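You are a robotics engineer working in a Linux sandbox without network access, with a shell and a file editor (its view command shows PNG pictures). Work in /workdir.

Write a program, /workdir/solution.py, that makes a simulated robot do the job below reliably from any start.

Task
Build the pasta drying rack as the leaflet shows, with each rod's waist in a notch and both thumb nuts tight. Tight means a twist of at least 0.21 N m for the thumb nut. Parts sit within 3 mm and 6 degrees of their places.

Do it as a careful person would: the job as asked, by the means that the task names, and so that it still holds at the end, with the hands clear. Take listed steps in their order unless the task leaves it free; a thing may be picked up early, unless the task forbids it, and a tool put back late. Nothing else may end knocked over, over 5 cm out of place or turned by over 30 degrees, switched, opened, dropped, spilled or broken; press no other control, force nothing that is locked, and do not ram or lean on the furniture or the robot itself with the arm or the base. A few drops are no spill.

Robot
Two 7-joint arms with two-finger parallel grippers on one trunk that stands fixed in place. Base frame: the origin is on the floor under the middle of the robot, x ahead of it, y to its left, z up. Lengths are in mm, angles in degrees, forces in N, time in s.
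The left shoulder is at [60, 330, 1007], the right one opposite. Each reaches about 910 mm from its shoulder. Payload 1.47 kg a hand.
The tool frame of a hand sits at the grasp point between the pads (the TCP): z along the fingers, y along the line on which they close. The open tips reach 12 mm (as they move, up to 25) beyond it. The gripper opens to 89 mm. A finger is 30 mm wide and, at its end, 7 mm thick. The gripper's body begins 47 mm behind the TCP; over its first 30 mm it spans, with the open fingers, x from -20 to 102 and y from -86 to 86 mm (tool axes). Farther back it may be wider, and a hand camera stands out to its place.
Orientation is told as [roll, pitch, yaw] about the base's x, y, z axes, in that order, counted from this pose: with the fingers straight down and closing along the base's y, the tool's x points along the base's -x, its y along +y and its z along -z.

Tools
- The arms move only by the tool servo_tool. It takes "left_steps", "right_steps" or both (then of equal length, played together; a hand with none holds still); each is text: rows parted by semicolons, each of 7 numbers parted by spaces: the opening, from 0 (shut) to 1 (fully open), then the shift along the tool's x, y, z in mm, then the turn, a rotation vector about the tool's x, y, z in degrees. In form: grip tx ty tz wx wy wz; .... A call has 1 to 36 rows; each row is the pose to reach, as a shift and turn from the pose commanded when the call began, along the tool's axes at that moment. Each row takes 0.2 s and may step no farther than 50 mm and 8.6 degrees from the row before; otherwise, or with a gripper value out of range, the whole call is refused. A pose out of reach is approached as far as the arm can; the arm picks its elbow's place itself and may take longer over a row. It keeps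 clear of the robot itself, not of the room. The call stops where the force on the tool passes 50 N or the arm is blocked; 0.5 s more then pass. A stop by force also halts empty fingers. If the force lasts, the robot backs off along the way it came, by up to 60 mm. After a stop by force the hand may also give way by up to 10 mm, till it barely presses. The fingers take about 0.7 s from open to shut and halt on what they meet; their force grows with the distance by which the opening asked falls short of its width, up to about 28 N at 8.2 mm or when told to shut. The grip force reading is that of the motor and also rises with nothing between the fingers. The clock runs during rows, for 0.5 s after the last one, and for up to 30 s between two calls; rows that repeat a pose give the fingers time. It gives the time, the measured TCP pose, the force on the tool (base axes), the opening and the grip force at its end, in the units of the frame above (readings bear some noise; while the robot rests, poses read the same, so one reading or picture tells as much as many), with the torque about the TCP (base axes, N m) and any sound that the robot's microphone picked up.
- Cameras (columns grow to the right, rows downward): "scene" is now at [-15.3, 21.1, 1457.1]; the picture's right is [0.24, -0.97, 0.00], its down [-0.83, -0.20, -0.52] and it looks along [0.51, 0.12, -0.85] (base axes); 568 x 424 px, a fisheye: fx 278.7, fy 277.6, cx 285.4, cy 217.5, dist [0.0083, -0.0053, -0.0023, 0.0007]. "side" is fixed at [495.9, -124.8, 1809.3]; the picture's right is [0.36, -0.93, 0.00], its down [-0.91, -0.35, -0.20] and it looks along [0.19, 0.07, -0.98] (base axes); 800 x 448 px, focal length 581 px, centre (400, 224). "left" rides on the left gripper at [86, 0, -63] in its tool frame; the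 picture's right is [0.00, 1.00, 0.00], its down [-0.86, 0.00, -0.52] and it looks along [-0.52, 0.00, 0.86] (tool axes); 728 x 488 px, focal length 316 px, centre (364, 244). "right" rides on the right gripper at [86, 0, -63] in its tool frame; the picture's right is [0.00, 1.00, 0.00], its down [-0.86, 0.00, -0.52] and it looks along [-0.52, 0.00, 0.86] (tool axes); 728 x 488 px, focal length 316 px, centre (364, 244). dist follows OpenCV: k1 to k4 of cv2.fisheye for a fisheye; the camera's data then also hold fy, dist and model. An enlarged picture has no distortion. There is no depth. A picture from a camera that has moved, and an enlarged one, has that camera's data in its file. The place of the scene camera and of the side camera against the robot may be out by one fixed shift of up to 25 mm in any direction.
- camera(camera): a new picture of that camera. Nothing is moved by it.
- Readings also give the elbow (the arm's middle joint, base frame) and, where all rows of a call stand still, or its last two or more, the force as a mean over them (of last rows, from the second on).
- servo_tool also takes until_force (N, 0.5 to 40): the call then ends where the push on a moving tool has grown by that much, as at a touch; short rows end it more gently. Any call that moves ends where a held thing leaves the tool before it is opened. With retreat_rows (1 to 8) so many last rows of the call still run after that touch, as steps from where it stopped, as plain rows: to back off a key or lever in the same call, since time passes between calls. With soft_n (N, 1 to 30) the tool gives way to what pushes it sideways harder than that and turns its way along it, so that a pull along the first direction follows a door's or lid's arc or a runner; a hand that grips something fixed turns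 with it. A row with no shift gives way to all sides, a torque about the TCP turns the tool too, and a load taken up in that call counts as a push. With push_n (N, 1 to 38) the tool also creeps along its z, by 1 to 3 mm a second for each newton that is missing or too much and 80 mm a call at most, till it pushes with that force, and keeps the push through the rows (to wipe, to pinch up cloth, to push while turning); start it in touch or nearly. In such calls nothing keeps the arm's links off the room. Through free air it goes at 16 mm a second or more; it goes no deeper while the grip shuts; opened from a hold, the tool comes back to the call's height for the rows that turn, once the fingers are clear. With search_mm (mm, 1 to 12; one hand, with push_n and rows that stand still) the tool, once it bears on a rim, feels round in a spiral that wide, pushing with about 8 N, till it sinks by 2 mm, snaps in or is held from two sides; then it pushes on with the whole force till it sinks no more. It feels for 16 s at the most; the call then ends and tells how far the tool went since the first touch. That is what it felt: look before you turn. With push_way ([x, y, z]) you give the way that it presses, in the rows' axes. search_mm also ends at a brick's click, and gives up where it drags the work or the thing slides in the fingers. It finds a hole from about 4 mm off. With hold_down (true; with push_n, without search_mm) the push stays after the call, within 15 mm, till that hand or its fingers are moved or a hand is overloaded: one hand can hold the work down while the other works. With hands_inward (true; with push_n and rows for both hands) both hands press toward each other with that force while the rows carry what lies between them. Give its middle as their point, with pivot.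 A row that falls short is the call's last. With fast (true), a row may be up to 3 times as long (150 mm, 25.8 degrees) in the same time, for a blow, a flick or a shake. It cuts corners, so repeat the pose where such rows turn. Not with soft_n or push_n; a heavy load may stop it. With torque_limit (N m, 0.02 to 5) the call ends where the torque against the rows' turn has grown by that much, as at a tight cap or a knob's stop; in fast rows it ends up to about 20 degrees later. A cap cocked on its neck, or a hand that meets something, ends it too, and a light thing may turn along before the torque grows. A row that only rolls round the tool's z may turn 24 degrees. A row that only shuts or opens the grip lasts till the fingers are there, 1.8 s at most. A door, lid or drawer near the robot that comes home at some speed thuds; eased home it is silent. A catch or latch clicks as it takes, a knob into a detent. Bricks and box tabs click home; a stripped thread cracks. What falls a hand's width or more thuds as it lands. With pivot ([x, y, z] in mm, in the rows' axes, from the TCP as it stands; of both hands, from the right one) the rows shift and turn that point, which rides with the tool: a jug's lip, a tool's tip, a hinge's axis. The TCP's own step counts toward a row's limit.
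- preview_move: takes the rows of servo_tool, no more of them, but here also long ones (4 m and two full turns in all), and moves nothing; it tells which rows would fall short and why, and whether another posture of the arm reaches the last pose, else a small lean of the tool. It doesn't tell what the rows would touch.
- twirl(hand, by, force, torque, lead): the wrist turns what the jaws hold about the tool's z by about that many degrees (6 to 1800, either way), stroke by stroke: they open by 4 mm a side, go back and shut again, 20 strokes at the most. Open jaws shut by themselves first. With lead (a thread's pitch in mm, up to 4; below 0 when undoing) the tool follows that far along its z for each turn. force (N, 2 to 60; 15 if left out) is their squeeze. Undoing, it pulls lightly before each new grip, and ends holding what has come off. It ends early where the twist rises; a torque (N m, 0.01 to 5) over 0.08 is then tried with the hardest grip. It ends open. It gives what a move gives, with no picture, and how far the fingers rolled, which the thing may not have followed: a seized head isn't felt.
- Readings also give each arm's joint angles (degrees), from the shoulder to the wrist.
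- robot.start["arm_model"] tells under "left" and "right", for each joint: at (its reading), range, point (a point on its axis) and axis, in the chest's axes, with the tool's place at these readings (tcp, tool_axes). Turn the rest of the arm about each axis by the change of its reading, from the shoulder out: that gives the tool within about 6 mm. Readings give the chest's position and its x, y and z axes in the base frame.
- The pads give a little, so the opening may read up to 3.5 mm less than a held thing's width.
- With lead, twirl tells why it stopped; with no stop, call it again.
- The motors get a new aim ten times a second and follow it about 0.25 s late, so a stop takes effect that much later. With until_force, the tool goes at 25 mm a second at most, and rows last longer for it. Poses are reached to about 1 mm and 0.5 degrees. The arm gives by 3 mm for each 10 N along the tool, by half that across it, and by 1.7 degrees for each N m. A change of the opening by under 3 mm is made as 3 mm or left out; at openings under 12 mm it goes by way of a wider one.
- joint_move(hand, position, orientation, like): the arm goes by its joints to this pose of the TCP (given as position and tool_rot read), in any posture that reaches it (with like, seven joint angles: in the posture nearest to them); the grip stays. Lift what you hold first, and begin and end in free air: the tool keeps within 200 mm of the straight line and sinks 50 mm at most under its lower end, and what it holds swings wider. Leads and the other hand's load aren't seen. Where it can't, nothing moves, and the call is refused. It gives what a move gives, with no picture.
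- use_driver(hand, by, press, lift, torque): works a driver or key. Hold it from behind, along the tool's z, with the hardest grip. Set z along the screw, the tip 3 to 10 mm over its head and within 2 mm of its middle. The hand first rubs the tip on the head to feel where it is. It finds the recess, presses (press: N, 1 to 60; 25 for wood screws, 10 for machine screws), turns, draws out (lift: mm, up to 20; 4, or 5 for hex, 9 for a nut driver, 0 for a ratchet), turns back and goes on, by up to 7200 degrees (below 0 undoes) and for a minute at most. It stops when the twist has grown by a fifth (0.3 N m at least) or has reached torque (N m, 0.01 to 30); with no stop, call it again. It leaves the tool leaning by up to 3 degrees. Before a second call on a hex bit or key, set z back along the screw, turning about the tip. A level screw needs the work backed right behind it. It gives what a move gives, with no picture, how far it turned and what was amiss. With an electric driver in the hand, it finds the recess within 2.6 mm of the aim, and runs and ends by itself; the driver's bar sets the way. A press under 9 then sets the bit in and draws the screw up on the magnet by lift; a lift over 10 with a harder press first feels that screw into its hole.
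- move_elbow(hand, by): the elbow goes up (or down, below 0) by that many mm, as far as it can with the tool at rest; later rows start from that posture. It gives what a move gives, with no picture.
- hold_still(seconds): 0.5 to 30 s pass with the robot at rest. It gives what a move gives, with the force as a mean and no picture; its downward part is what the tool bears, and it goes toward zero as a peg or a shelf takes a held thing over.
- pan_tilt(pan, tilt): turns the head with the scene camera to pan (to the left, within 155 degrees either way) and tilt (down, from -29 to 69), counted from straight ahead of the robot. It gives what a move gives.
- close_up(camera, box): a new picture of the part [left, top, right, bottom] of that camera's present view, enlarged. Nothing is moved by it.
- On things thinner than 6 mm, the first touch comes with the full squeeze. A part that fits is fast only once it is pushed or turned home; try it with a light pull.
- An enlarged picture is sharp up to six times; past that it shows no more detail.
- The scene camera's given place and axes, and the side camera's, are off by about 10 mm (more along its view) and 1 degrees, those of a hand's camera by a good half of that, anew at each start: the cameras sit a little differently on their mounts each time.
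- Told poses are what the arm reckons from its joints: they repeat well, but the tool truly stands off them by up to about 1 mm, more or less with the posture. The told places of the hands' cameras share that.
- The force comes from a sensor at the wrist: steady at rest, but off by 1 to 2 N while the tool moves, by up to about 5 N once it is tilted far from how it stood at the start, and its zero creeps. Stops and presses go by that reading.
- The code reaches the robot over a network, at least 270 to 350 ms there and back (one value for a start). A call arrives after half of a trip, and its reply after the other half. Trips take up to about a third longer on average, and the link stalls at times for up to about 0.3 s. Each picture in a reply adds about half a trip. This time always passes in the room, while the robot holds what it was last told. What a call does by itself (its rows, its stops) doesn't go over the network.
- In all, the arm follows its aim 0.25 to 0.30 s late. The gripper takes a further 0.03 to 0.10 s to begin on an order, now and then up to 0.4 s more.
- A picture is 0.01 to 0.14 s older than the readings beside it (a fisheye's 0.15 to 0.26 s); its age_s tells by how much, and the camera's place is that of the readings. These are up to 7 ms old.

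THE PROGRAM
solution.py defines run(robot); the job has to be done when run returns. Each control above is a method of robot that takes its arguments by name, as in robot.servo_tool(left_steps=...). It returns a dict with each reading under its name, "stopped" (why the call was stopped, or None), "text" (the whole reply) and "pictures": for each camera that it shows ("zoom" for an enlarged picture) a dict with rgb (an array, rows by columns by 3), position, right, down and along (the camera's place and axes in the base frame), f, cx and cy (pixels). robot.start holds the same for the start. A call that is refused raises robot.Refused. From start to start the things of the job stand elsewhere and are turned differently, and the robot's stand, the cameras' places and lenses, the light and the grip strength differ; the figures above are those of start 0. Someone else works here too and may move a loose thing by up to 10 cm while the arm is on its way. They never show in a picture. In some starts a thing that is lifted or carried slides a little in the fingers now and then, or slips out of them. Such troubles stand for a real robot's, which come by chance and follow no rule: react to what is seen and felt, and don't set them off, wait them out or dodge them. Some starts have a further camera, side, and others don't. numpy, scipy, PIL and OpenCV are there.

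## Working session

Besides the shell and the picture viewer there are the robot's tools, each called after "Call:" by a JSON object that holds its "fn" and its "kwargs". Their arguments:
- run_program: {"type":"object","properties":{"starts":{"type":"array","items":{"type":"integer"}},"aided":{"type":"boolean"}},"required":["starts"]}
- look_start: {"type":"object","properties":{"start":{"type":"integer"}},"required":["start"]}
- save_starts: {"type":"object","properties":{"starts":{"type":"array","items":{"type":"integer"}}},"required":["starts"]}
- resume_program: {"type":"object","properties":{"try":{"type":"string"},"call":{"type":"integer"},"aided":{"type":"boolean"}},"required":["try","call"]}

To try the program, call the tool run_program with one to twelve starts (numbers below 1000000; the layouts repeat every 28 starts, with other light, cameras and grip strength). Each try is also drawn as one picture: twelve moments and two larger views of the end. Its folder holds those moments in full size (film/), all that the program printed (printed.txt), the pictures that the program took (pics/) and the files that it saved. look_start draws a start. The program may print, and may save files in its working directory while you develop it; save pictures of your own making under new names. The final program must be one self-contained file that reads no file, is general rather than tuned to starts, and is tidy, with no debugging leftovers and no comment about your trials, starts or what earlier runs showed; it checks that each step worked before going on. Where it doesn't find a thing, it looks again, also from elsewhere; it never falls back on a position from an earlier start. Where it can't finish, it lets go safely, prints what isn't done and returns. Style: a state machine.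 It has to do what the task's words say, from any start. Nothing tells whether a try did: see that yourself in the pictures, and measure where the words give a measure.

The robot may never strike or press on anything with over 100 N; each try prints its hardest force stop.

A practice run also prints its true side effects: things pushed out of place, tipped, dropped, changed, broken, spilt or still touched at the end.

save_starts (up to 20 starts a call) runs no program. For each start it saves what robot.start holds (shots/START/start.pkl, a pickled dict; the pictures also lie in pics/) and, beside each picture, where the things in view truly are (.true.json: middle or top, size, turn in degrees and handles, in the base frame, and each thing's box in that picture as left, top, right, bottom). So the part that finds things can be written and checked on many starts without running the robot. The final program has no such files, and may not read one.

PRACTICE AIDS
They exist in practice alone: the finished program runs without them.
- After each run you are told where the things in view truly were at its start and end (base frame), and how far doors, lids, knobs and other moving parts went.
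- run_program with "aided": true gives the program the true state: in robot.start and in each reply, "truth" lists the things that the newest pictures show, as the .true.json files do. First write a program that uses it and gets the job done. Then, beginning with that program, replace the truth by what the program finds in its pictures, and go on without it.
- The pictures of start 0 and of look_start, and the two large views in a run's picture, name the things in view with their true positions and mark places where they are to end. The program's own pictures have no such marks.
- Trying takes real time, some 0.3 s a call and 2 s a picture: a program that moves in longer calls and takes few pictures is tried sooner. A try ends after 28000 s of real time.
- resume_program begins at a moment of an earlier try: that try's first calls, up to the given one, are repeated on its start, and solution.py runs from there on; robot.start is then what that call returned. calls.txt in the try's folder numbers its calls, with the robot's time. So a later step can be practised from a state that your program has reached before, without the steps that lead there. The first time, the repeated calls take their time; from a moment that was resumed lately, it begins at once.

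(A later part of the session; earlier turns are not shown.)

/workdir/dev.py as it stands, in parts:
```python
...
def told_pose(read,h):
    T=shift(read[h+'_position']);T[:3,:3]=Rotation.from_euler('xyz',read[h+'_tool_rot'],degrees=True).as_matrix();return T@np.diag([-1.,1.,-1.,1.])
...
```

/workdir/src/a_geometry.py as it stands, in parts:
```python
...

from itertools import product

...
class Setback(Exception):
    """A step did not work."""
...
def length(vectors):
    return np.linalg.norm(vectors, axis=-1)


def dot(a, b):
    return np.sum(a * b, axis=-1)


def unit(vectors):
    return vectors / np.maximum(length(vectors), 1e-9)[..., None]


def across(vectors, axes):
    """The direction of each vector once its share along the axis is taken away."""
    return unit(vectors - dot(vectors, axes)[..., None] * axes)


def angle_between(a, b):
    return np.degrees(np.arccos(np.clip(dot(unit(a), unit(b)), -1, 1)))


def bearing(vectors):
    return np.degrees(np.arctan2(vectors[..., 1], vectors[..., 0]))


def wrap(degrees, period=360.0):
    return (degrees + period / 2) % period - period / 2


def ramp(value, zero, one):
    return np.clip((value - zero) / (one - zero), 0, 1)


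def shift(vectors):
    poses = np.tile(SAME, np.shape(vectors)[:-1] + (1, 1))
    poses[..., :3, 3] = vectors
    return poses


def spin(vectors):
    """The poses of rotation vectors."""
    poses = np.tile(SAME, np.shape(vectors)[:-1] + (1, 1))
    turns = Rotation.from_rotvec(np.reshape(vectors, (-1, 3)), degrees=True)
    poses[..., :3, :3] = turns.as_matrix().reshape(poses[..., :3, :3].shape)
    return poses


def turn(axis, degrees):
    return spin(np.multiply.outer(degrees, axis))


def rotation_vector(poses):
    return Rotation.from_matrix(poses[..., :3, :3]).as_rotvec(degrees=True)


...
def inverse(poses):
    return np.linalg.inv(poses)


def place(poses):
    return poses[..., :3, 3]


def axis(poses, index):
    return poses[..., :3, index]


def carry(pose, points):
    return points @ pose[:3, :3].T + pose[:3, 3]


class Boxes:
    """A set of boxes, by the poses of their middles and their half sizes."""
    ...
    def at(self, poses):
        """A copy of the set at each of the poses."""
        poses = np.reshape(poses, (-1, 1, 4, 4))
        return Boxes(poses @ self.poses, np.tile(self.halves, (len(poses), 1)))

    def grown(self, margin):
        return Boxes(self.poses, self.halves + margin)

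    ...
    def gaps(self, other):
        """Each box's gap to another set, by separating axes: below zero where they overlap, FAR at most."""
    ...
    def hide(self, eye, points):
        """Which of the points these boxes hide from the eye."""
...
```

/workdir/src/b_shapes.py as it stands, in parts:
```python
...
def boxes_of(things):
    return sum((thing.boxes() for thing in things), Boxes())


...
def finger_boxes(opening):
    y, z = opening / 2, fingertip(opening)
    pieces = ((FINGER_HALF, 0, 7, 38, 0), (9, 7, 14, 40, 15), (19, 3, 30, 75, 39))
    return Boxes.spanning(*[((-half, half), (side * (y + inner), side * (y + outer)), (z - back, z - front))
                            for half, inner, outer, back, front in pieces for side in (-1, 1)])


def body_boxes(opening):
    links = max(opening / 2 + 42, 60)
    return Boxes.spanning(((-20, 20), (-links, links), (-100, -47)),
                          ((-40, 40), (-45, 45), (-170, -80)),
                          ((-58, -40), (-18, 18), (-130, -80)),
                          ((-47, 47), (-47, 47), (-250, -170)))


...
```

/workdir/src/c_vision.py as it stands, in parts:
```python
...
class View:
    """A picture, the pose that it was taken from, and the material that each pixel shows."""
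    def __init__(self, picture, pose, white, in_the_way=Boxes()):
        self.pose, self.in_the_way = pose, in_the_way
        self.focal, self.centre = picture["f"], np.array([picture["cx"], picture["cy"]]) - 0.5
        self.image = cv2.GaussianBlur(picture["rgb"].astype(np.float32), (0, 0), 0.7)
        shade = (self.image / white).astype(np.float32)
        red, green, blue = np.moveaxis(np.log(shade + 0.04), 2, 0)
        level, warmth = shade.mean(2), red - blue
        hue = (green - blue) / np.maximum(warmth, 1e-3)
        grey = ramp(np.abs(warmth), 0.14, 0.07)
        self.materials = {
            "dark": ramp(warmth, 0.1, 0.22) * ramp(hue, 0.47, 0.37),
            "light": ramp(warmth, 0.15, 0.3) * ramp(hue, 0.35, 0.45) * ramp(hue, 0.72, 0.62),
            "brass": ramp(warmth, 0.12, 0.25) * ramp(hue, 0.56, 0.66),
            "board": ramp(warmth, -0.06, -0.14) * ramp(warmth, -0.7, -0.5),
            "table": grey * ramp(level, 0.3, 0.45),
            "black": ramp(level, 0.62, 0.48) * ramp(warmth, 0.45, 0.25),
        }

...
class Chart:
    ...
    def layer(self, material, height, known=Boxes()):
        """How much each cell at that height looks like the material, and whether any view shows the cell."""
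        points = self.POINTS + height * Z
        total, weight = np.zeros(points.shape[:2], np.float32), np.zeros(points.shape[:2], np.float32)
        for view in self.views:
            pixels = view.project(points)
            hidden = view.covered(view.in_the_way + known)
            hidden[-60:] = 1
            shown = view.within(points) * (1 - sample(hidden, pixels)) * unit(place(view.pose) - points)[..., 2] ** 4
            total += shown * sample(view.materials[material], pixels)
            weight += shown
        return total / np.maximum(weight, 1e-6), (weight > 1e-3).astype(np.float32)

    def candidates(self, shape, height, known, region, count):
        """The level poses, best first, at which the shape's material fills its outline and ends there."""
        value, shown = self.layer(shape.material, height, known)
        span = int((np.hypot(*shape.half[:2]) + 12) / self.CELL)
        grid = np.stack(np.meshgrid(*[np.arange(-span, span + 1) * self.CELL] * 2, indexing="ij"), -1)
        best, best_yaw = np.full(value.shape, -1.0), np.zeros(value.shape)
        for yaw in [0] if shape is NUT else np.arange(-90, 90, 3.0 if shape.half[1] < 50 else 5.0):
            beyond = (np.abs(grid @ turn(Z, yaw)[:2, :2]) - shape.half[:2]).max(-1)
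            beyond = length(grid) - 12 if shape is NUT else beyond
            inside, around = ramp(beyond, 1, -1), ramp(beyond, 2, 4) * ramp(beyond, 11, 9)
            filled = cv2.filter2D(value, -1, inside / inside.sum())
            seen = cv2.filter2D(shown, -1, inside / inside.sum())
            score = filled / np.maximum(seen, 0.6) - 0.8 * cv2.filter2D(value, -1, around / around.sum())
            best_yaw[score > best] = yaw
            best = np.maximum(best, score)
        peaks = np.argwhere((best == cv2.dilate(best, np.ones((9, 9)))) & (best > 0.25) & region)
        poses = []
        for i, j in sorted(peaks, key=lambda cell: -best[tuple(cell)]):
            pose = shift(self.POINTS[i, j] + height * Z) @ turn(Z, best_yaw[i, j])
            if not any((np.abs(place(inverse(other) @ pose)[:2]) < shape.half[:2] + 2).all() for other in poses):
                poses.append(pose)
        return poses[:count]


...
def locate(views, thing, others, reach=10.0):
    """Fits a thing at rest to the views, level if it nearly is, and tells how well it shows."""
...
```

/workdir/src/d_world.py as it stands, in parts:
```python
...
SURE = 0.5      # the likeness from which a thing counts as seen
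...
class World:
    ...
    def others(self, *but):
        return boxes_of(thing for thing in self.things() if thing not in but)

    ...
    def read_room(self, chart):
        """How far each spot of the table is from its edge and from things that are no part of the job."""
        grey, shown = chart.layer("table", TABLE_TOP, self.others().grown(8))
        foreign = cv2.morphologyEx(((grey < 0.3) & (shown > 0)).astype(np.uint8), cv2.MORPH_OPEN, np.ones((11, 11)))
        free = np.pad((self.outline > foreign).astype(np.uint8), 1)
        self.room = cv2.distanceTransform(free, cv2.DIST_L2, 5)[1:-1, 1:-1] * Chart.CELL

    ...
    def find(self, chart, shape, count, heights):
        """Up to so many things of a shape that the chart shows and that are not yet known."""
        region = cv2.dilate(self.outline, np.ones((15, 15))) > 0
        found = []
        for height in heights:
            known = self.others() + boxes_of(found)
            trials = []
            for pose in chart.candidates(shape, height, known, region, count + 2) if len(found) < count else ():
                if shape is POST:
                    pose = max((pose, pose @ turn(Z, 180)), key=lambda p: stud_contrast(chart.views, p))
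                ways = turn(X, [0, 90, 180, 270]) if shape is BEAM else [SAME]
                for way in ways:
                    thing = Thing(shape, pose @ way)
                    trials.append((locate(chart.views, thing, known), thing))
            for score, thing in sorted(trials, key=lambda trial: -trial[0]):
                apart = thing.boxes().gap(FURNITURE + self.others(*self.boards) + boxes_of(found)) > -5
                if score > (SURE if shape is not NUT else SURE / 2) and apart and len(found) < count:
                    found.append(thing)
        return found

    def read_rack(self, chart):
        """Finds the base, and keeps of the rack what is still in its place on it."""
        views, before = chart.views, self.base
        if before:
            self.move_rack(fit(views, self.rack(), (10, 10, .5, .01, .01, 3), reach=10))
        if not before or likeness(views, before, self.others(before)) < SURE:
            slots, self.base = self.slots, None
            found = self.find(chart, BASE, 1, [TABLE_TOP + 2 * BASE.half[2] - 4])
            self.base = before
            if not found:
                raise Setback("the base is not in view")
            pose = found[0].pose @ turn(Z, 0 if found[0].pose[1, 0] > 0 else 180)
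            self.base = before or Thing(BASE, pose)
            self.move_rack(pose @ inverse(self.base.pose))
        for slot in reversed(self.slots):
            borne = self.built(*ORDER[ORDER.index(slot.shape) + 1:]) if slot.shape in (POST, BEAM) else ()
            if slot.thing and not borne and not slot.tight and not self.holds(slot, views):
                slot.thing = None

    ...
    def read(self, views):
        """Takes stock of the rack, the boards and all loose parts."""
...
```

View /workdir/v/a.png

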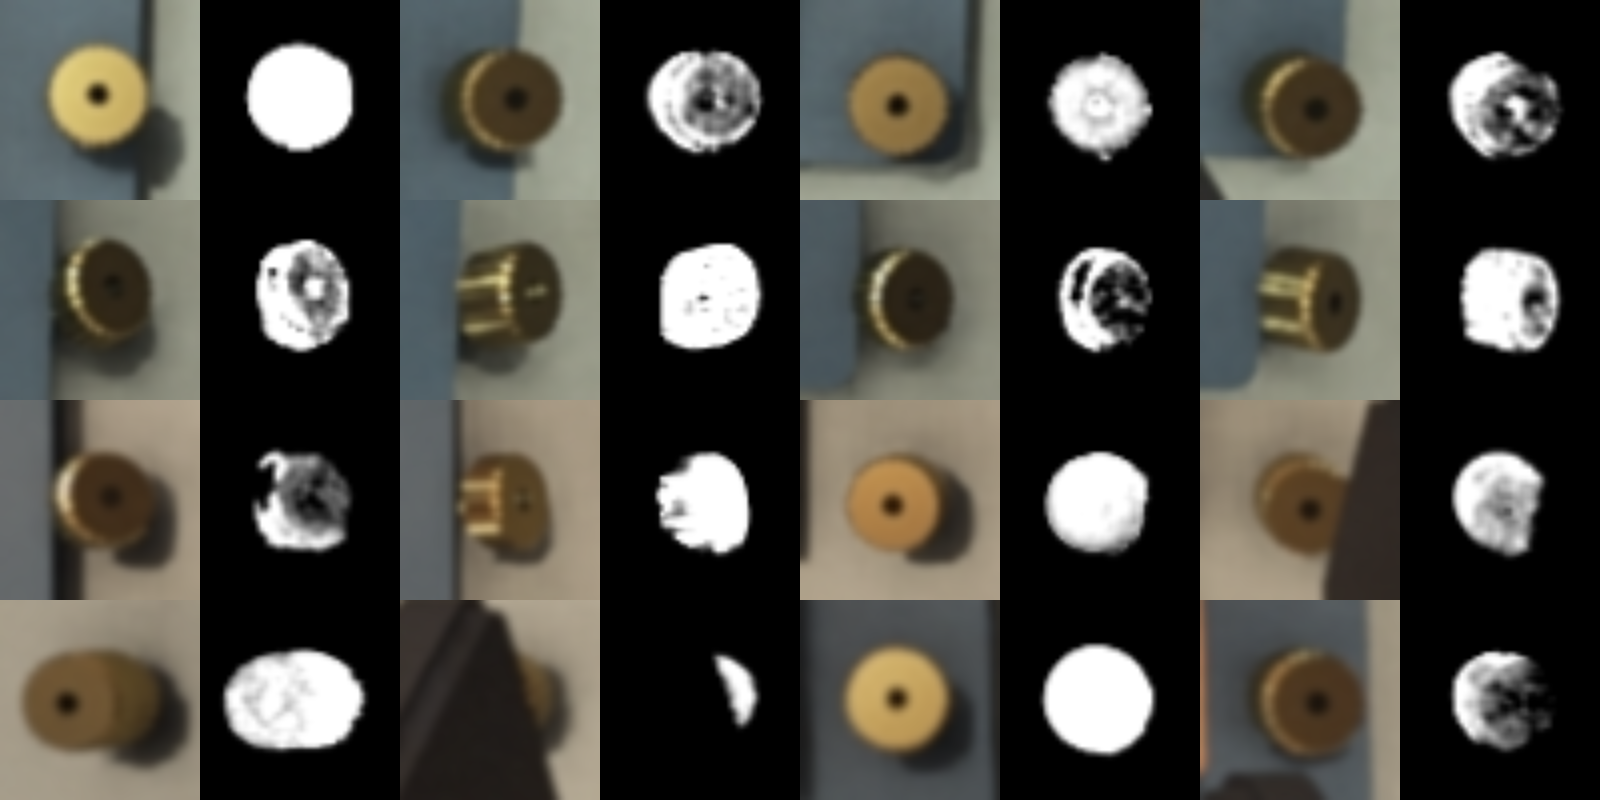

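```bash
cd /workdir && python3 - <<'E'
s=open('src/c_vision.py').read()
s=s.replace('"brass": ramp(warmth, 0.12, 0.25) * ramp(hue, 0.56, 0.66),','"brass": ramp(warmth, 0.12, 0.25) * ramp(hue, 0.44, 0.56),')
old=s[s.index("        value, shown = self.layer(shape.material, height, known)"):s.index("        poses = []\n        for i, j in")]
new='''        value, shown = self.layer(shape.material, height, known)
        value = np.where(shown, value, 0.3).astype(np.float32)
        span = int((np.hypot(*shape.half[:2]) + 12) / self.CELL)
        grid = np.stack(np.meshgrid(*[np.arange(-span, span + 1) * self.CELL] * 2, indexing="ij"), -1)
        best, best_yaw = np.full(value.shape, -1, np.float32), np.zeros(value.shape)
        for yaw in [0] if shape is NUT else np.arange(-90, 90, 3.0 if shape.half[1] < 50 else 5.0):
            along, aside = np.moveaxis(np.abs(grid @ turn(Z, yaw)[:2, :2]) - shape.half[:2], 2, 0)
            beyond = length(grid) - 13 if shape is NUT else np.maximum(along, aside)
            inside, around = ramp(beyond, 1, -1), ramp(beyond, 2, 4) * ramp(beyond, 11, 9)
            score = cv2.filter2D(value, -1, (inside / inside.sum() - 0.8 * around / around.sum()).astype(np.float32))
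            best_yaw[score > best] = yaw
            best = np.maximum(best, score)
        peaks = np.argwhere((best == cv2.dilate(best, np.ones((9, 9)))) & (best > 0.3) & region)
'''
s=s.replace(old,new).replace("(weight > 1e-3).astype(np.float32)","weight > 1e-3")
open('src/c_vision.py','w').write(s)
s=open('src/d_world.py').read()
s=s.replace('''            known = self.others() + boxes_of(found)
            trials = []
            for pose in chart.candidates(shape, height, known, region, count + 2) if len(found) < count else ():
''','''            if len(found) == count:
                break
            known, trials = self.others() + boxes_of(found), []
            in_the_way = self.others(self.base, *self.boards) + boxes_of(found)
            for pose in chart.candidates(shape, height, in_the_way, region, count + 3):
''').replace("score > (SURE if shape is not NUT else SURE / 2)","score > SURE").replace("(shown > 0)","shown")
s=s.replace("trials.append((locate(chart.views, thing, known), thing))","trials.append(((locate_nut if shape is NUT else locate)(chart.views, thing, known), thing))")
s=s.replace("slots, self.base = self.slots, None","self.base = None")
open('src/d_world.py','w').write(s)
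E
cat > src/e_arm.py <<'E'


# ================================================================ the arms

UPPER_ARM, FOREARM, FOREARM_KINK, WRIST_LENGTH, WRIST_OFFSET = 297.7, 351.1, 12.7, 246.8, 76.0
POINTING_DOWN = np.diag([1.0, -1.0, -1.0, 1.0])     # with the camera toward +x
TOLD_ZERO = np.diag([-1.0, 1.0, -1.0, 1.0])         # the pose from which the robot counts roll, pitch and yaw
TRAVEL_GAP = 18.0


def aimed(position, heading=0.0, lean=0.0, toward=None):
    """A tool pose with the camera on the side of a heading, leaning out of the vertical toward a bearing."""
    toward = heading if toward is None else toward
    return shift(position) @ turn(axis(turn(Z, toward), 1), -lean) @ turn(Z, heading) @ POINTING_DOWN


def backed(pose, distance):
    return pose @ shift(np.multiply.outer(distance, -Z))


def raised(pose, height):
    return shift(np.multiply.outer(height, Z)) @ pose


def links(starts, ends, half):
    along = unit(ends - starts)
    side = unit(np.cross(along, Z + 0.01 * X))
    poses = shift((starts + ends) / 2)
    poses[:, :3, :3] = np.stack([along, side, np.cross(along, side)], 2)
    return Boxes(poses, np.outer(length(ends - starts) / 2, X) + half)


class Posture:
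    """How an arm with its elbow up stands for each of some tool poses."""

    def __init__(self, shoulder, poses):
        tool = axis(poses, 2)
        self.wrist = self.flange = place(poses) - WRIST_LENGTH * tool
        for _ in range(4):
            self.stretch = length(self.wrist - shoulder)
            out = unit(self.wrist - shoulder)
            ahead = np.minimum((UPPER_ARM ** 2 - FOREARM ** 2 + self.stretch ** 2) / (2 * self.stretch), UPPER_ARM)
            rise = np.sqrt(np.maximum(UPPER_ARM ** 2 - ahead ** 2, 0))
            self.elbow = shoulder + ahead[:, None] * out + rise[:, None] * across(Z, out)
            line = unit(self.wrist - self.elbow)
            back = np.cross(line, unit(np.cross(Z, out)))
            self.forearm = unit(line - np.tan(np.radians(FOREARM_KINK)) * back)
            side = across(self.forearm, tool)
            self.wrist = self.flange - WRIST_OFFSET * side
        self.twist = angle_between(across(tool, self.forearm), -back)
        self.bend = angle_between(tool, self.forearm)
        self.roll = -np.degrees(np.arctan2(dot(side, axis(poses, 1)), dot(side, axis(poses, 0))))

    def strain(self):
        """How near each pose is to what the arm cannot do: nothing for an easy one, infinite beyond it."""
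        shares = np.array([(self.stretch - 590) / 52, (400 - self.stretch) / 130, (30 - self.bend) / 22,
                           (self.twist - 70) / 55, (np.abs(self.roll) - 90) / 65])
        return np.where(shares.max(0) > 1, np.inf, np.sum(np.maximum(shares, 0) ** 2, 0))

    def boxes(self):
        return [links(self.wrist, self.flange, 50), links(self.wrist - 340 * self.forearm, self.wrist, (0, 45, 45))]


class Link:
    """The robot, and its latest readings."""

    def __init__(self, robot):
        self.robot, self.readings = robot, robot.start

    def call(self, control, **arguments):
        try:
            reply = getattr(self.robot, control)(**arguments)
        except self.robot.Refused as refusal:
            raise Setback(f"the robot refused {control}: {refusal}") from refusal
        if "left_position" in reply:
            self.readings = reply
        return reply


class Arm:
    def __init__(self, link, world, side):
        self.link, self.world, self.side = link, world, side
        self.sign = 1 if side == "left" else -1
        self.shoulder = np.array(link.readings["chest position"]) + (60, 330 * self.sign, 0)
        self.other = None
        self.mount, self.white = CAMERA_MOUNT, None
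        self.opening = FULL_OPENING     # as asked of the gripper
        self.held = self.hold = None    # the thing in the fingers, and its pose in the tool frame
        self.held_width = 0.0

    def reading(self, name):
        return self.link.readings[f"{self.side}_{name}"]

    def pose(self):
        pose = shift(self.reading("position"))
        pose[:3, :3] = Rotation.from_euler("xyz", self.reading("tool_rot"), degrees=True).as_matrix()
        return pose @ TOLD_ZERO

    # ---- reach and room

    def strain(self, poses):
        return Posture(self.shoulder, np.reshape(poses, (-1, 4, 4))).strain().reshape(np.shape(poses)[:-2])

    def pieces(self, poses, opening):
        """The boxes of the arm at these poses, each with a margin for how roughly it is known."""
        hand = finger_boxes(opening) + (body_boxes(opening) + CAMERA_BOX).grown(3)
        return [hand.at(poses)] + [boxes.grown(8) for boxes in Posture(self.shoulder, poses).boxes()]

    def clearance(self, poses, obstacles, opening=None, load=None):
        """The gap that the arm, with a load given as boxes in the tool frame, leaves at each pose."""
        poses = np.reshape(poses, (-1, 4, 4))
        pieces = self.pieces(poses, self.reading("gripper_width") if opening is None else opening)
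        pieces += [load.at(poses)] if load else []
        return np.min([piece.gaps(obstacles).reshape(len(poses), -1).min(1) for piece in pieces], 0)

    def load(self):
        return self.held.shape.boxes.at(self.hold) if self.held else None

    def surroundings(self):
        other = self.other.pieces(self.other.pose()[None], FULL_OPENING)
        return sum(other, self.world.obstacles(self.held))

    # ---- paths

    def key(self, pose, roll=None):
        """A pose as position, tilt and heading, such that a straight line between two keys never overwinds
        the wrist."""
        tool = axis(pose, 2)
        tilt = unit(np.cross(-Z, tool)) * angle_between(-Z, tool)
        heading = bearing(axis(spin(-tilt) @ pose, 0))
        roll = Posture(self.shoulder, pose[None]).roll[0] if roll is None else roll
        return np.r_[place(pose), tilt[:2], wrap(heading + roll) - roll]

    @staticmethod
    def sweep(keys, step, angle):
        """The poses along straight lines between keys."""
        line = [keys[:1]]
        for start, end in zip(keys[:-1], keys[1:]):
            change = end - start
            count = max(length(change[:3]) / step, (length(change[3:5]) + abs(change[5])) / angle, 1e-9)
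            line.append(np.linspace(start, end, int(np.ceil(count)) + 1)[1:])
        line = np.vstack(line)
        return shift(line[:, :3]) @ spin(line[:, 3:] * (1, 1, 0)) @ turn(Z, line[:, 5]) @ POINTING_DOWN

    def detours(self, start, goal):
        """Ways from one key to another, the shortest first: straight, over things, and round their near side."""
        ways = [[start, goal]]
        for height, nearest, drawn_in in product((0, 860, 930, 1000, 1060, 1120), (2000, 520, 400, 330), (0, 1)):
            first, second = start.copy(), goal.copy()
            for via in (first, second):
                via[0], via[2] = min(via[0], nearest), max(via[2], height)
            ways += [[start, first, second, goal], [start, first, goal], [start, second, goal]] * (1 - drawn_in)
            if drawn_in and nearest < 2000:
                above = [np.r_[end[:2], via[2], end[3:]] for end, via in ((start, first), (goal, second))]
                ways += [[start, above[0], first, second, goal], [start, first, second, above[1], goal]]
        dice = np.random.default_rng(0)
        for _ in range(150):
            vias = np.linspace(start, goal, 4)[1:3] + dice.normal(size=(2, 6)) * (110, 110, 110, 20, 20, 20)
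            ways.append([start, *(vias + (-60, 0, 70, 0, 0, 0)), goal])
        return sorted(map(np.array, ways), key=lambda keys: length(np.diff(keys, axis=0)).sum() + 30 * len(keys))

    def routes(self, goal):
        """Paths from here to a pose on which the arm and its load keep clear of everything known."""
        here, obstacles = self.pose(), self.surroundings()
        ends = self.clearance([here, goal], obstacles, load=self.load())
        for keys in self.detours(self.key(here, self.reading("joint angles")[6]), self.key(goal)):
            poses = self.sweep(keys, 20, 5)
            posture = Posture(self.shoulder, poses)
            gone = np.arange(len(poses)) * 20.0
            awkward = (posture.stretch > 644) | (posture.stretch < 260) | (posture.bend < 6) | (posture.twist > 135)
            needed = np.minimum(TRAVEL_GAP, np.minimum(ends[0] - 1 + 0.15 * gone, ends[1] - 1 + 0.15 * gone[::-1]))
            if not awkward[3:].any() and (self.clearance(poses, obstacles, load=self.load()) >= needed).all():
                yield self.sweep(keys, 40, 7)[1:]

    # ---- moving

    def rows(self, poses):
        steps = inverse(self.pose()) @ poses
        return "; ".join(" ".join(f"{value:.3f}" for value in (self.opening / FULL_OPENING, *move, *turning))
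                         for move, turning in zip(place(steps), rotation_vector(steps)))

    def play(self, poses, **options):
        """Plays poses as rows in one call. Raises a setback if the load is lost or the arm runs into something."""
        reply = self.link.call("servo_tool", **{f"{self.side}_steps": self.rows(np.array(poses))}, **options)
        if self.held:
            self.held.pose = self.pose() @ self.hold
            if self.reading("gripper_width") < self.held_width - 4 or "held thing" in (reply["stopped"] or ""):
                lost, self.held = self.held, None
                raise Setback(f"the {lost.shape.name} slipped out of the fingers")
        if reply["stopped"] and not options:
            raise Setback(f"the {self.side} arm was stopped: {reply['stopped']}")
        return reply

    def follow(self, poses):
        """Plays a path of any length, and lets the arm come to rest at its end."""
        poses = np.concatenate([poses, poses[-1:]])
        while len(poses):
            turned = length(rotation_vector(inverse(self.pose()) @ poses[:36]))
            count = max(1, int(np.sum(np.maximum.accumulate(turned) < 100)))
            self.play(poses[:count])
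            poses = poses[count:]
            if len(poses) and not self.is_at(poses[0], 48, 8.4):
                raise Setback(f"the {self.side} arm fell short of its path")

    def is_at(self, pose, distance, angle):
        error = inverse(self.pose()) @ pose
        return length(place(error)) < distance and length(rotation_vector(error)) < angle

    def line(self, goal, step):
        """The poses on the straight way from here to a pose nearby."""
        here = self.pose()
        change = inverse(here) @ goal
        count = int(np.ceil(max(length(place(change)) / step, length(rotation_vector(change)) / 6, 1)))
        shares = np.arange(1, count + 1)[:, None] / count
        return here @ shift(shares * place(change)) @ spin(shares * rotation_vector(change))

    def go(self, goal, step=25):
        self.follow(self.line(goal, step))

    def go_exactly(self, goal):
        for _ in range(3):
            if self.is_at(goal, 0.3, 0.2):
                return
            self.go(goal)
        if not self.is_at(goal, 1.0, 0.6):
            raise Setback(f"the {self.side} arm does not reach its aim")

    def feel(self, goal, force, step=4):
        """Goes straight to a pose, unless the tool touches something first. Tells how far short it ended."""
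        self.play(self.line(goal, max(step, length(place(goal) - place(self.pose())) / 35)), until_force=force)
        return float(length(place(goal) - place(self.pose())))

    def reaches(self, poses):
        sparse = np.concatenate([poses[:-1:len(poses) // 34 + 1], poses[-1:]])
        reply = self.link.call("preview_move", **{f"{self.side}_steps": self.rows(sparse)})
        return "every row is in reach" in reply["text"]

    def travel(self, goal, may_unwind=True):
        """Goes to a pose by a free path, by way of a fresh posture if the present one does not lead there."""
        for poses in islice(self.routes(goal), 3):
            if self.reaches(poses):
                self.follow(poses)
                if not self.is_at(goal, 8, 3):
                    raise Setback(f"the {self.side} arm fell short of its aim")
                return
        if not may_unwind:
            raise Setback(f"the {self.side} arm finds no way")
        self.unwind()
        self.travel(goal, False)

    def homes(self):
        """Poses to wait in, in front of the table and well to the arm's own side."""
        return [aimed((x, self.sign * y, z), self.sign * 20, 15) for x, y, z in
                ((420, 540, 1060), (400, 460, 1100), (450, 600, 1100))]

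    def is_parked(self):
        return any(self.is_at(home, 30, 15) for home in self.homes())

    def is_natural(self):
        joints = self.reading("joint angles")
        return abs(joints[4]) < 75 and joints[5] > 0 and abs(wrap(joints[0] + joints[2])) < 100

    def park(self):
        if not self.is_parked():
            self.travel(self.homes()[0])
        if not self.is_natural():
            self.unwind()

    def unwind(self):
        """Takes the natural posture, by the joints. They swing wide, so first the arm leaves the table."""
        if place(self.pose())[0] > 480 and self.world.base:
            aside = self.pose()
            aside[:3, 3] = place(self.homes()[0])
            for goal in (self.homes()[0], aside):
                poses = next(self.routes(goal), None)
                if poses is not None and self.reaches(poses):
                    self.follow(poses)
                    break
        for home in self.homes():
            angles = Rotation.from_matrix((home @ TOLD_ZERO)[:3, :3]).as_euler("xyz", degrees=True)
            like = [float(bearing(place(home) - self.shoulder)), -20.0, 0.0, 55.0, 0.0, 60.0, 0.0]
            try:
                self.link.call("joint_move", hand=self.side, position=place(home).tolist(),
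                               orientation=angles.tolist(), like=like)
            except Setback:
                continue
            if self.is_parked():
                return
        raise Setback(f"the {self.side} arm cannot take its natural posture")

    # ---- the fingers

    def set_opening(self, opening):
        self.held, self.opening = None, min(opening, FULL_OPENING)
        if abs(self.reading("gripper_width") - self.opening) > 1.5:
            self.play([self.pose()] * 2)

    def close_on(self, thing, width):
        """Shuts the fingers, and checks by their opening that they hold the thing."""
        self.set_opening(0.0)
        self.held_width = self.reading("gripper_width")
        if abs(self.held_width - width) > 3.5:
            raise Setback(f"the fingers did not close on the {thing.shape.name} as they should")
        self.held, self.hold = thing, inverse(self.pose()) @ thing.pose

    # ---- the camera

    def picture(self):
        return self.link.call("camera", camera=self.side)["pictures"][self.side]

    def view(self, picture, pose, opening):
        return View(picture, pose @ self.mount, self.white, (finger_boxes(opening) + body_boxes(opening)).at(pose))

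    def look(self):
        return self.view(self.picture(), self.pose(), self.reading("gripper_width"))

    def viewpoints(self, points, distance, count, like=None, ignoring=()):
        """Tool poses from which the camera sees some points, from above and from different sides."""
        like = self.pose() if like is None else like
        middle = points.mean(0)
        outward = bearing(middle - self.shoulder)
        turns = np.array([like] + [aimed((0, 0, 0), outward + heading, lean, outward)
                                   for heading, lean in product((0, -45, 45, -90, 90), (15, 31, 45))])
        turns[:, :3, 3] = 0
        rays = unit(np.array(list(product((0, -0.25, 0.25, -0.5, 0.5), (-0.5, -0.25, 0, 0.15), [1]))))
        ranges = distance * np.array([1, 1.3, 1.7, 2.2])
        turned, ray, far = np.array(list(product(*map(range, (len(turns), len(rays), len(ranges)))))).T
        cameras = turns[turned] @ self.mount
        sights = np.einsum("nij,nj->ni", cameras[:, :3, :3], rays[ray])
        poses = shift(middle - ranges[far, None] * sights - place(cameras)) @ turns[turned]
        costs = (0.5 * self.strain(poses) + 0.5 * far + (turned > 0) * 0.5 + angle_between(sights, -Z) / 40
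                 + length(rotation_vector(inverse(like) @ turns))[turned] / 150)
        obstacles, hiding, chosen = self.surroundings(), self.world.others(self.held, *ignoring).grown(-1), []
        own = finger_boxes(self.reading("gripper_width")) + body_boxes(FULL_OPENING) + (self.load() or Boxes())
        for _ in range(400):
            i = int(np.argmin(costs))
            if len(chosen) == count or not np.isfinite(costs[i]):
                break
            costs[i], camera = np.inf, poses[i] @ self.mount
            local = carry(inverse(camera), points)
            seen = (np.abs(local[:, :2]) < local[:, 2:] * (1.05, 0.68)).all(1)
            seen &= ~(own.at(poses[i]) + hiding).hide(place(camera), points)
            if seen.mean() > 0.7 and self.clearance(poses[i], obstacles, load=self.load())[0] > TRAVEL_GAP:
                chosen.append(poses[i])
                costs[angle_between(sights, sights[i]) < 24] = np.inf
        return chosen

    def look_at(self, points, distance, count, like=None, ignoring=()):
        """Views of some points. In each, what the hand holds counts as being in the way."""
        views = []
        for pose in self.viewpoints(points, distance, count, like, ignoring):
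            self.travel(pose)
            views.append(self.look())
            if self.held:
                views[-1].in_the_way += self.held.boxes().grown(2)
        if not views:
            raise Setback(f"the {self.side} arm finds no place to look from")
        return views
E
sed -i 's/^from itertools import product/from itertools import islice, product/' src/a_geometry.py
python3 t9.py | grep -v " rod \[" ; cat > t11.py <<'E'
from dev import *
for st in (2,):
  for h in ('right','left'):
    for f in sorted(glob.glob(f'runs/010_start{st}/?_{h}_*.pkl')):
        d=pickle.load(open(f,'rb'))['read'];T=told_pose(d,h);P=Posture(np.array([60,330*(1 if h=='left' else -1),1007.]),T[None])
        print(h,np.round(d[h+'_joint angles']),'twist',P.twist.round(),'bend',P.bend.round(),'roll',P.roll.round(),'stretch',P.stretch.round(),P.elbow.round(),d[h+'_elbow'],P.strain().round(2))
E
python3 t11.py
```

```text
== start 2 11.7 s
   base [ 732.4 -200.7  755.5] err [-0.6  0.3  1.5] yaw 0.4 up [ 0. -0.  1.] like 0.94
   rod board [694.8  91.1 746. ] err [-0.2  0.1  0. ] yaw -0.3 up [0. 0. 1.] like 0.92
   frame board [ 708.9 -522.7  746. ] err [-0.1  1.3  0. ] yaw -0.3 up [0. 0. 1.] like 0.93
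   beam [ 713.  -418.9  770.7] err [-0.   1.1  0.7] yaw -0.3 up [-0. -0.  1.] like 0.85
   rail [ 710.5 -476.8  767. ] err [-0.5  1.2  1. ] yaw -0.3 up [ 0. -0.  1.] like 0.89
   post [ 688.7 -579.3  772.5] err [-0.3  2.   1.5] yaw -0.3 up [-0.01 -0.06  1.  ] like 0.91
   post [ 690.7 -530.   772.3] err [-0.3  1.3  1.3] yaw -0.3 up [-0.  0.  1.] like 0.87
   nut [ 568.4 -628.5  760.4] err [-0.6  0.5 -1.6] yaw -59.0 up [-0.  0.  1.] like 0.91
   nut [ 663.5 -639.5  760.1] err [ 0.5  0.5 -1.9] yaw 3.0 up [-0.  0.  1.] like 0.89
== start 8 12.0 s
   base [ 733.7 -249.9  755.1] err [-0.3  0.1  1.1] yaw 0.5 up [-0.  0.  1.] like 0.95
   frame board [ 726.2 -556.1  746. ] err [0.2 0.9 0. ] yaw -0.4 up [0. 0. 1.] like 0.91
   rod board [684.8  89.1 746. ] err [-0.2  0.1  0. ] yaw 0.3 up [0. 0. 1.] like 0.91
   beam [ 730.1 -452.6  771.2] err [0.1 0.4 1.2] yaw -0.4 up [-0.  0.  1.] like 0.85
   rail [ 727.9 -510.4  767.3] err [-0.1  0.6  1.3] yaw -0.4 up [-0.  0.  1.] like 0.89
   post [ 706.  -613.5  772.3] err [0.  0.8 1.3] yaw -0.4 up [-0.  0.  1.] like 0.90
   post [ 708.2 -563.7  772.3] err [0.2 0.6 1.3] yaw -0.4 up [-0.  0.  1.] like 0.80
   nut [ 591.9 -692.7  753.1] err [0.9 0.3 1.1] yaw 19.0 up [ 0.   -0.49  0.87] like 0.87
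   nut [ 750.  -700.   753.5] err [0.  1.  1.5] yaw -26.7 up [ 0.04 -0.4   0.91] like 0.84
== start 18 11.4 s
   base [740.  -50.7 755.1] err [ 0.  -0.7  1.1] yaw -0.1 up [0. 0. 1.] like 0.95
   rod board [713.9 284.5 746. ] err [ 0.9 -0.5  0. ] yaw 0.4 up [0. 0. 1.] like 0.97
   frame board [ 705.1 -350.9  746. ] err [ 0.1 -0.9  0. ] yaw -0.0 up [0. 0. 1.] like 0.92
   beam [ 704.7 -246.9  771. ] err [-0.3 -0.9  1. ] yaw -0.1 up [-0. -0.  1.] like 0.80
   rail [ 704.9 -304.8  766.9] err [-0.1 -0.8  0.9] yaw -0.0 up [-0. -0.  1.] like 0.82
   post [ 687.3 -408.5  771.8] err [ 0.3 -0.5  0.8] yaw 0.1 up [-0. -0.  1.] like 0.88
   post [ 687.3 -357.9  771.6] err [0.3 0.1 0.6] yaw -0.1 up [-0.   -0.05  1.  ] like 0.82
   nut [ 565.2 -514.1  750.8] err [ 0.2 -0.1  0.8] yaw -89.4 up [-0.15 -0.02  0.99] like 0.82
   nut [ 628.6 -495.   752.2] err [-0.4 -1.  -0.8] yaw -28.3 up [ 0.15 -0.61  0.78] like 0.80
== start 4 11.6 s
   base [ 767.6 -173.1  754.9] err [-0.4  0.9  0.9] yaw 0.3 up [-0. -0.  1.] like 0.94
   frame board [ 729.4 -473.8  746. ] err [1.4 0.2 0. ] yaw -0.3 up [0. 0. 1.] like 0.89
   rod board [717.4 167.9 746. ] err [-0.6 -0.1  0. ] yaw -0.3 up [0. 0. 1.] like 0.88
   beam [ 725.8 -369.8  770.4] err [0.8 0.2 0.4] yaw -0.2 up [-0. -0.  1.] like 0.80
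   rail [ 728.  -428.   766.7] err [1.  0.  0.7] yaw -0.3 up [-0.  0.  1.] like 0.84
   post [ 713.7 -532.4  771.9] err [0.6 0.3 0.9] yaw -0.4 up [-0.  0.  1.] like 0.86
   post [ 712.1 -482.4  772.1] err [1.1 0.3 1.1] yaw -0.3 up [-0.  0.  1.] like 0.80
   nut [ 575.  -249.8  750. ] err [0.  0.2 0. ] yaw 35.0 up [-0.  0.  1.] like 0.84
   nut [ 627.1 -582.7  761.9] err [ 0.1  0.3 -0.1] yaw -71.0 up [-0. -0.  1.] like 0.80
right [ -9.  11.  16. 120. -18.  20.  21.] twist [17.] bend [19.] roll [16.] stretch [432.] [[ 164. -318. 1286.]] [166.0, -331.9, 1284.9] [0.25]
right [  -0.   -1.    2.  136. -128.    1.  129.] twist [64.] bend [9.] roll [71.] stretch [390.] [[ 122. -318. 1298.]] [108.9, -329.0, 1301.0] [0.92]
right [-16.  18.  17. 114. -10.  29.   8.] twist [13.] bend [29.] roll [1.] stretch [457.] [[ 197. -328. 1271.]] [197.1, -351.8, 1270.0] [0.]
right [-22.  -6.  27. 129.  20.  29. -69.] twist [20.] bend [28.] roll [-66.] stretch [393.] [[  84. -327. 1304.]] [83.1, -312.9, 1302.9] [0.01]
right [ -19.    4.   24.  130.   36.   26. -136.] twist [41.] bend [27.] roll [-138.] stretch [391.] [[ 131. -325. 1296.]] [130.9, -331.9, 1295.9] [0.56]
right [-44.  -9.  49. 139.  12.  18.  55.] twist [14.] bend [17.] roll [68.] stretch [347.] [[  83. -329. 1304.]] [81.1, -294.9, 1302.1] [0.51]
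right [-84. -14.  95. 143.   1.   3. 124.] twist [56.] bend [11.] roll [167.] stretch [348.] [[ 119. -325. 1299.]] [104.1, -249.1, 1289.9] [inf]
right [-129.  -47.  110.  111.   98.   57.  -66.] twist [67.] bend [23.] roll [-61.] stretch [462.] [[ 221. -339. 1257.]] [239.0, -184.0, 1195.2] [0.11]
right [-95. -47.  79. 107.  58.  64. -29.] twist [14.] bend [43.] roll [11.] stretch [466.] [[ 116. -322. 1299.]] [131.1, -127.1, 1212.8] [0.]
right [-29.   6.  -4. 114.  29.  37. -53.] twist [30.] bend [37.] roll [-52.] stretch [457.] [[ 130. -376. 1293.]] [131.1, -374.1, 1293.0] [0.]
right [-14.   2.   6. 121.   9.  26. -14.] twist [16.] bend [26.] roll [-15.] stretch [426.] [[ 122. -338. 1298.]] [121.2, -339.0, 1297.9] [0.03]
right [ -4.  -6.  22. 129. -15.  28.  29.] twist [23.] bend [29.] roll [32.] stretch [395.] [[  84. -322. 1304.]] [81.1, -312.1, 1302.8] [0.]
left [ 24.  31.  14.  88. -37.  41.  58.] twist [30.] bend [39.] roll [-53.] stretch [546.] [[ 218.  221. 1234.]] [233.0, 239.9, 1232.0] [0.]
left [ 39.  16.   3. 118. -75.  30. 104.] twist [74.] bend [29.] roll [-104.] stretch [439.] [[ 159.  242. 1274.]] [161.9, 244.2, 1273.0] [0.05]
left [ 17.  32.  15.  91. -26.  43.  46.] twist [20.] bend [41.] roll [-39.] stretch [537.] [[ 232.  235. 1231.]] [246.0, 259.1, 1228.2] [0.]
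left [  9.  16.  29. 104. -27.  35.  -6.] twist [19.] bend [32.] roll [14.] stretch [489.] [[ 159.  259. 1279.]] [179.1, 285.0, 1276.0] [0.]
left [ -4.  25.  40. 110. -28.  22. -58.] twist [16.] bend [20.] roll [84.] stretch [466.] [[ 183.  248. 1265.]] [222.9, 307.9, 1254.9] [0.22]
left [ 43.  13.  -8. 114. -30.  32. 118.] twist [35.] bend [33.] roll [-120.] stretch [459.] [[ 154.  263. 1282.]] [149.1, 257.1, 1281.9] [0.21]
left [ 70.  26. -33. 109. -28.  29. 175.] twist [50.] bend [36.] roll [173.] stretch [482.] [[ 181.  225. 1258.]] [143.0, 183.0, 1252.0] [inf]
left [ -2.  35.  24. 106. -42.   4.  55.] twist [81.] bend [5.] roll [58.] stretch [477.] [[ 243.  259. 1231.]] [266.2, 316.0, 1220.9] [inf]
left [ 13.  27.  31.  78. -34.  62.  51.] twist [21.] bend [57.] roll [-43.] stretch [574.] [[ 196.  230. 1252.]] [223.0, 263.1, 1247.0] [0.]
left [  6. -10.  -2. 134.  -5.  25.   8.] twist [13.] bend [25.] roll [-7.] stretch [369.] [[  62.  330. 1305.]] [62.0, 332.0, 1305.1] [0.1]
left [ 18.  14.  12. 104. -29.  38.  47.] twist [27.] bend [36.] roll [-45.] stretch [493.] [[ 167.  273. 1279.]] [173.0, 282.9, 1278.3] [0.]
```

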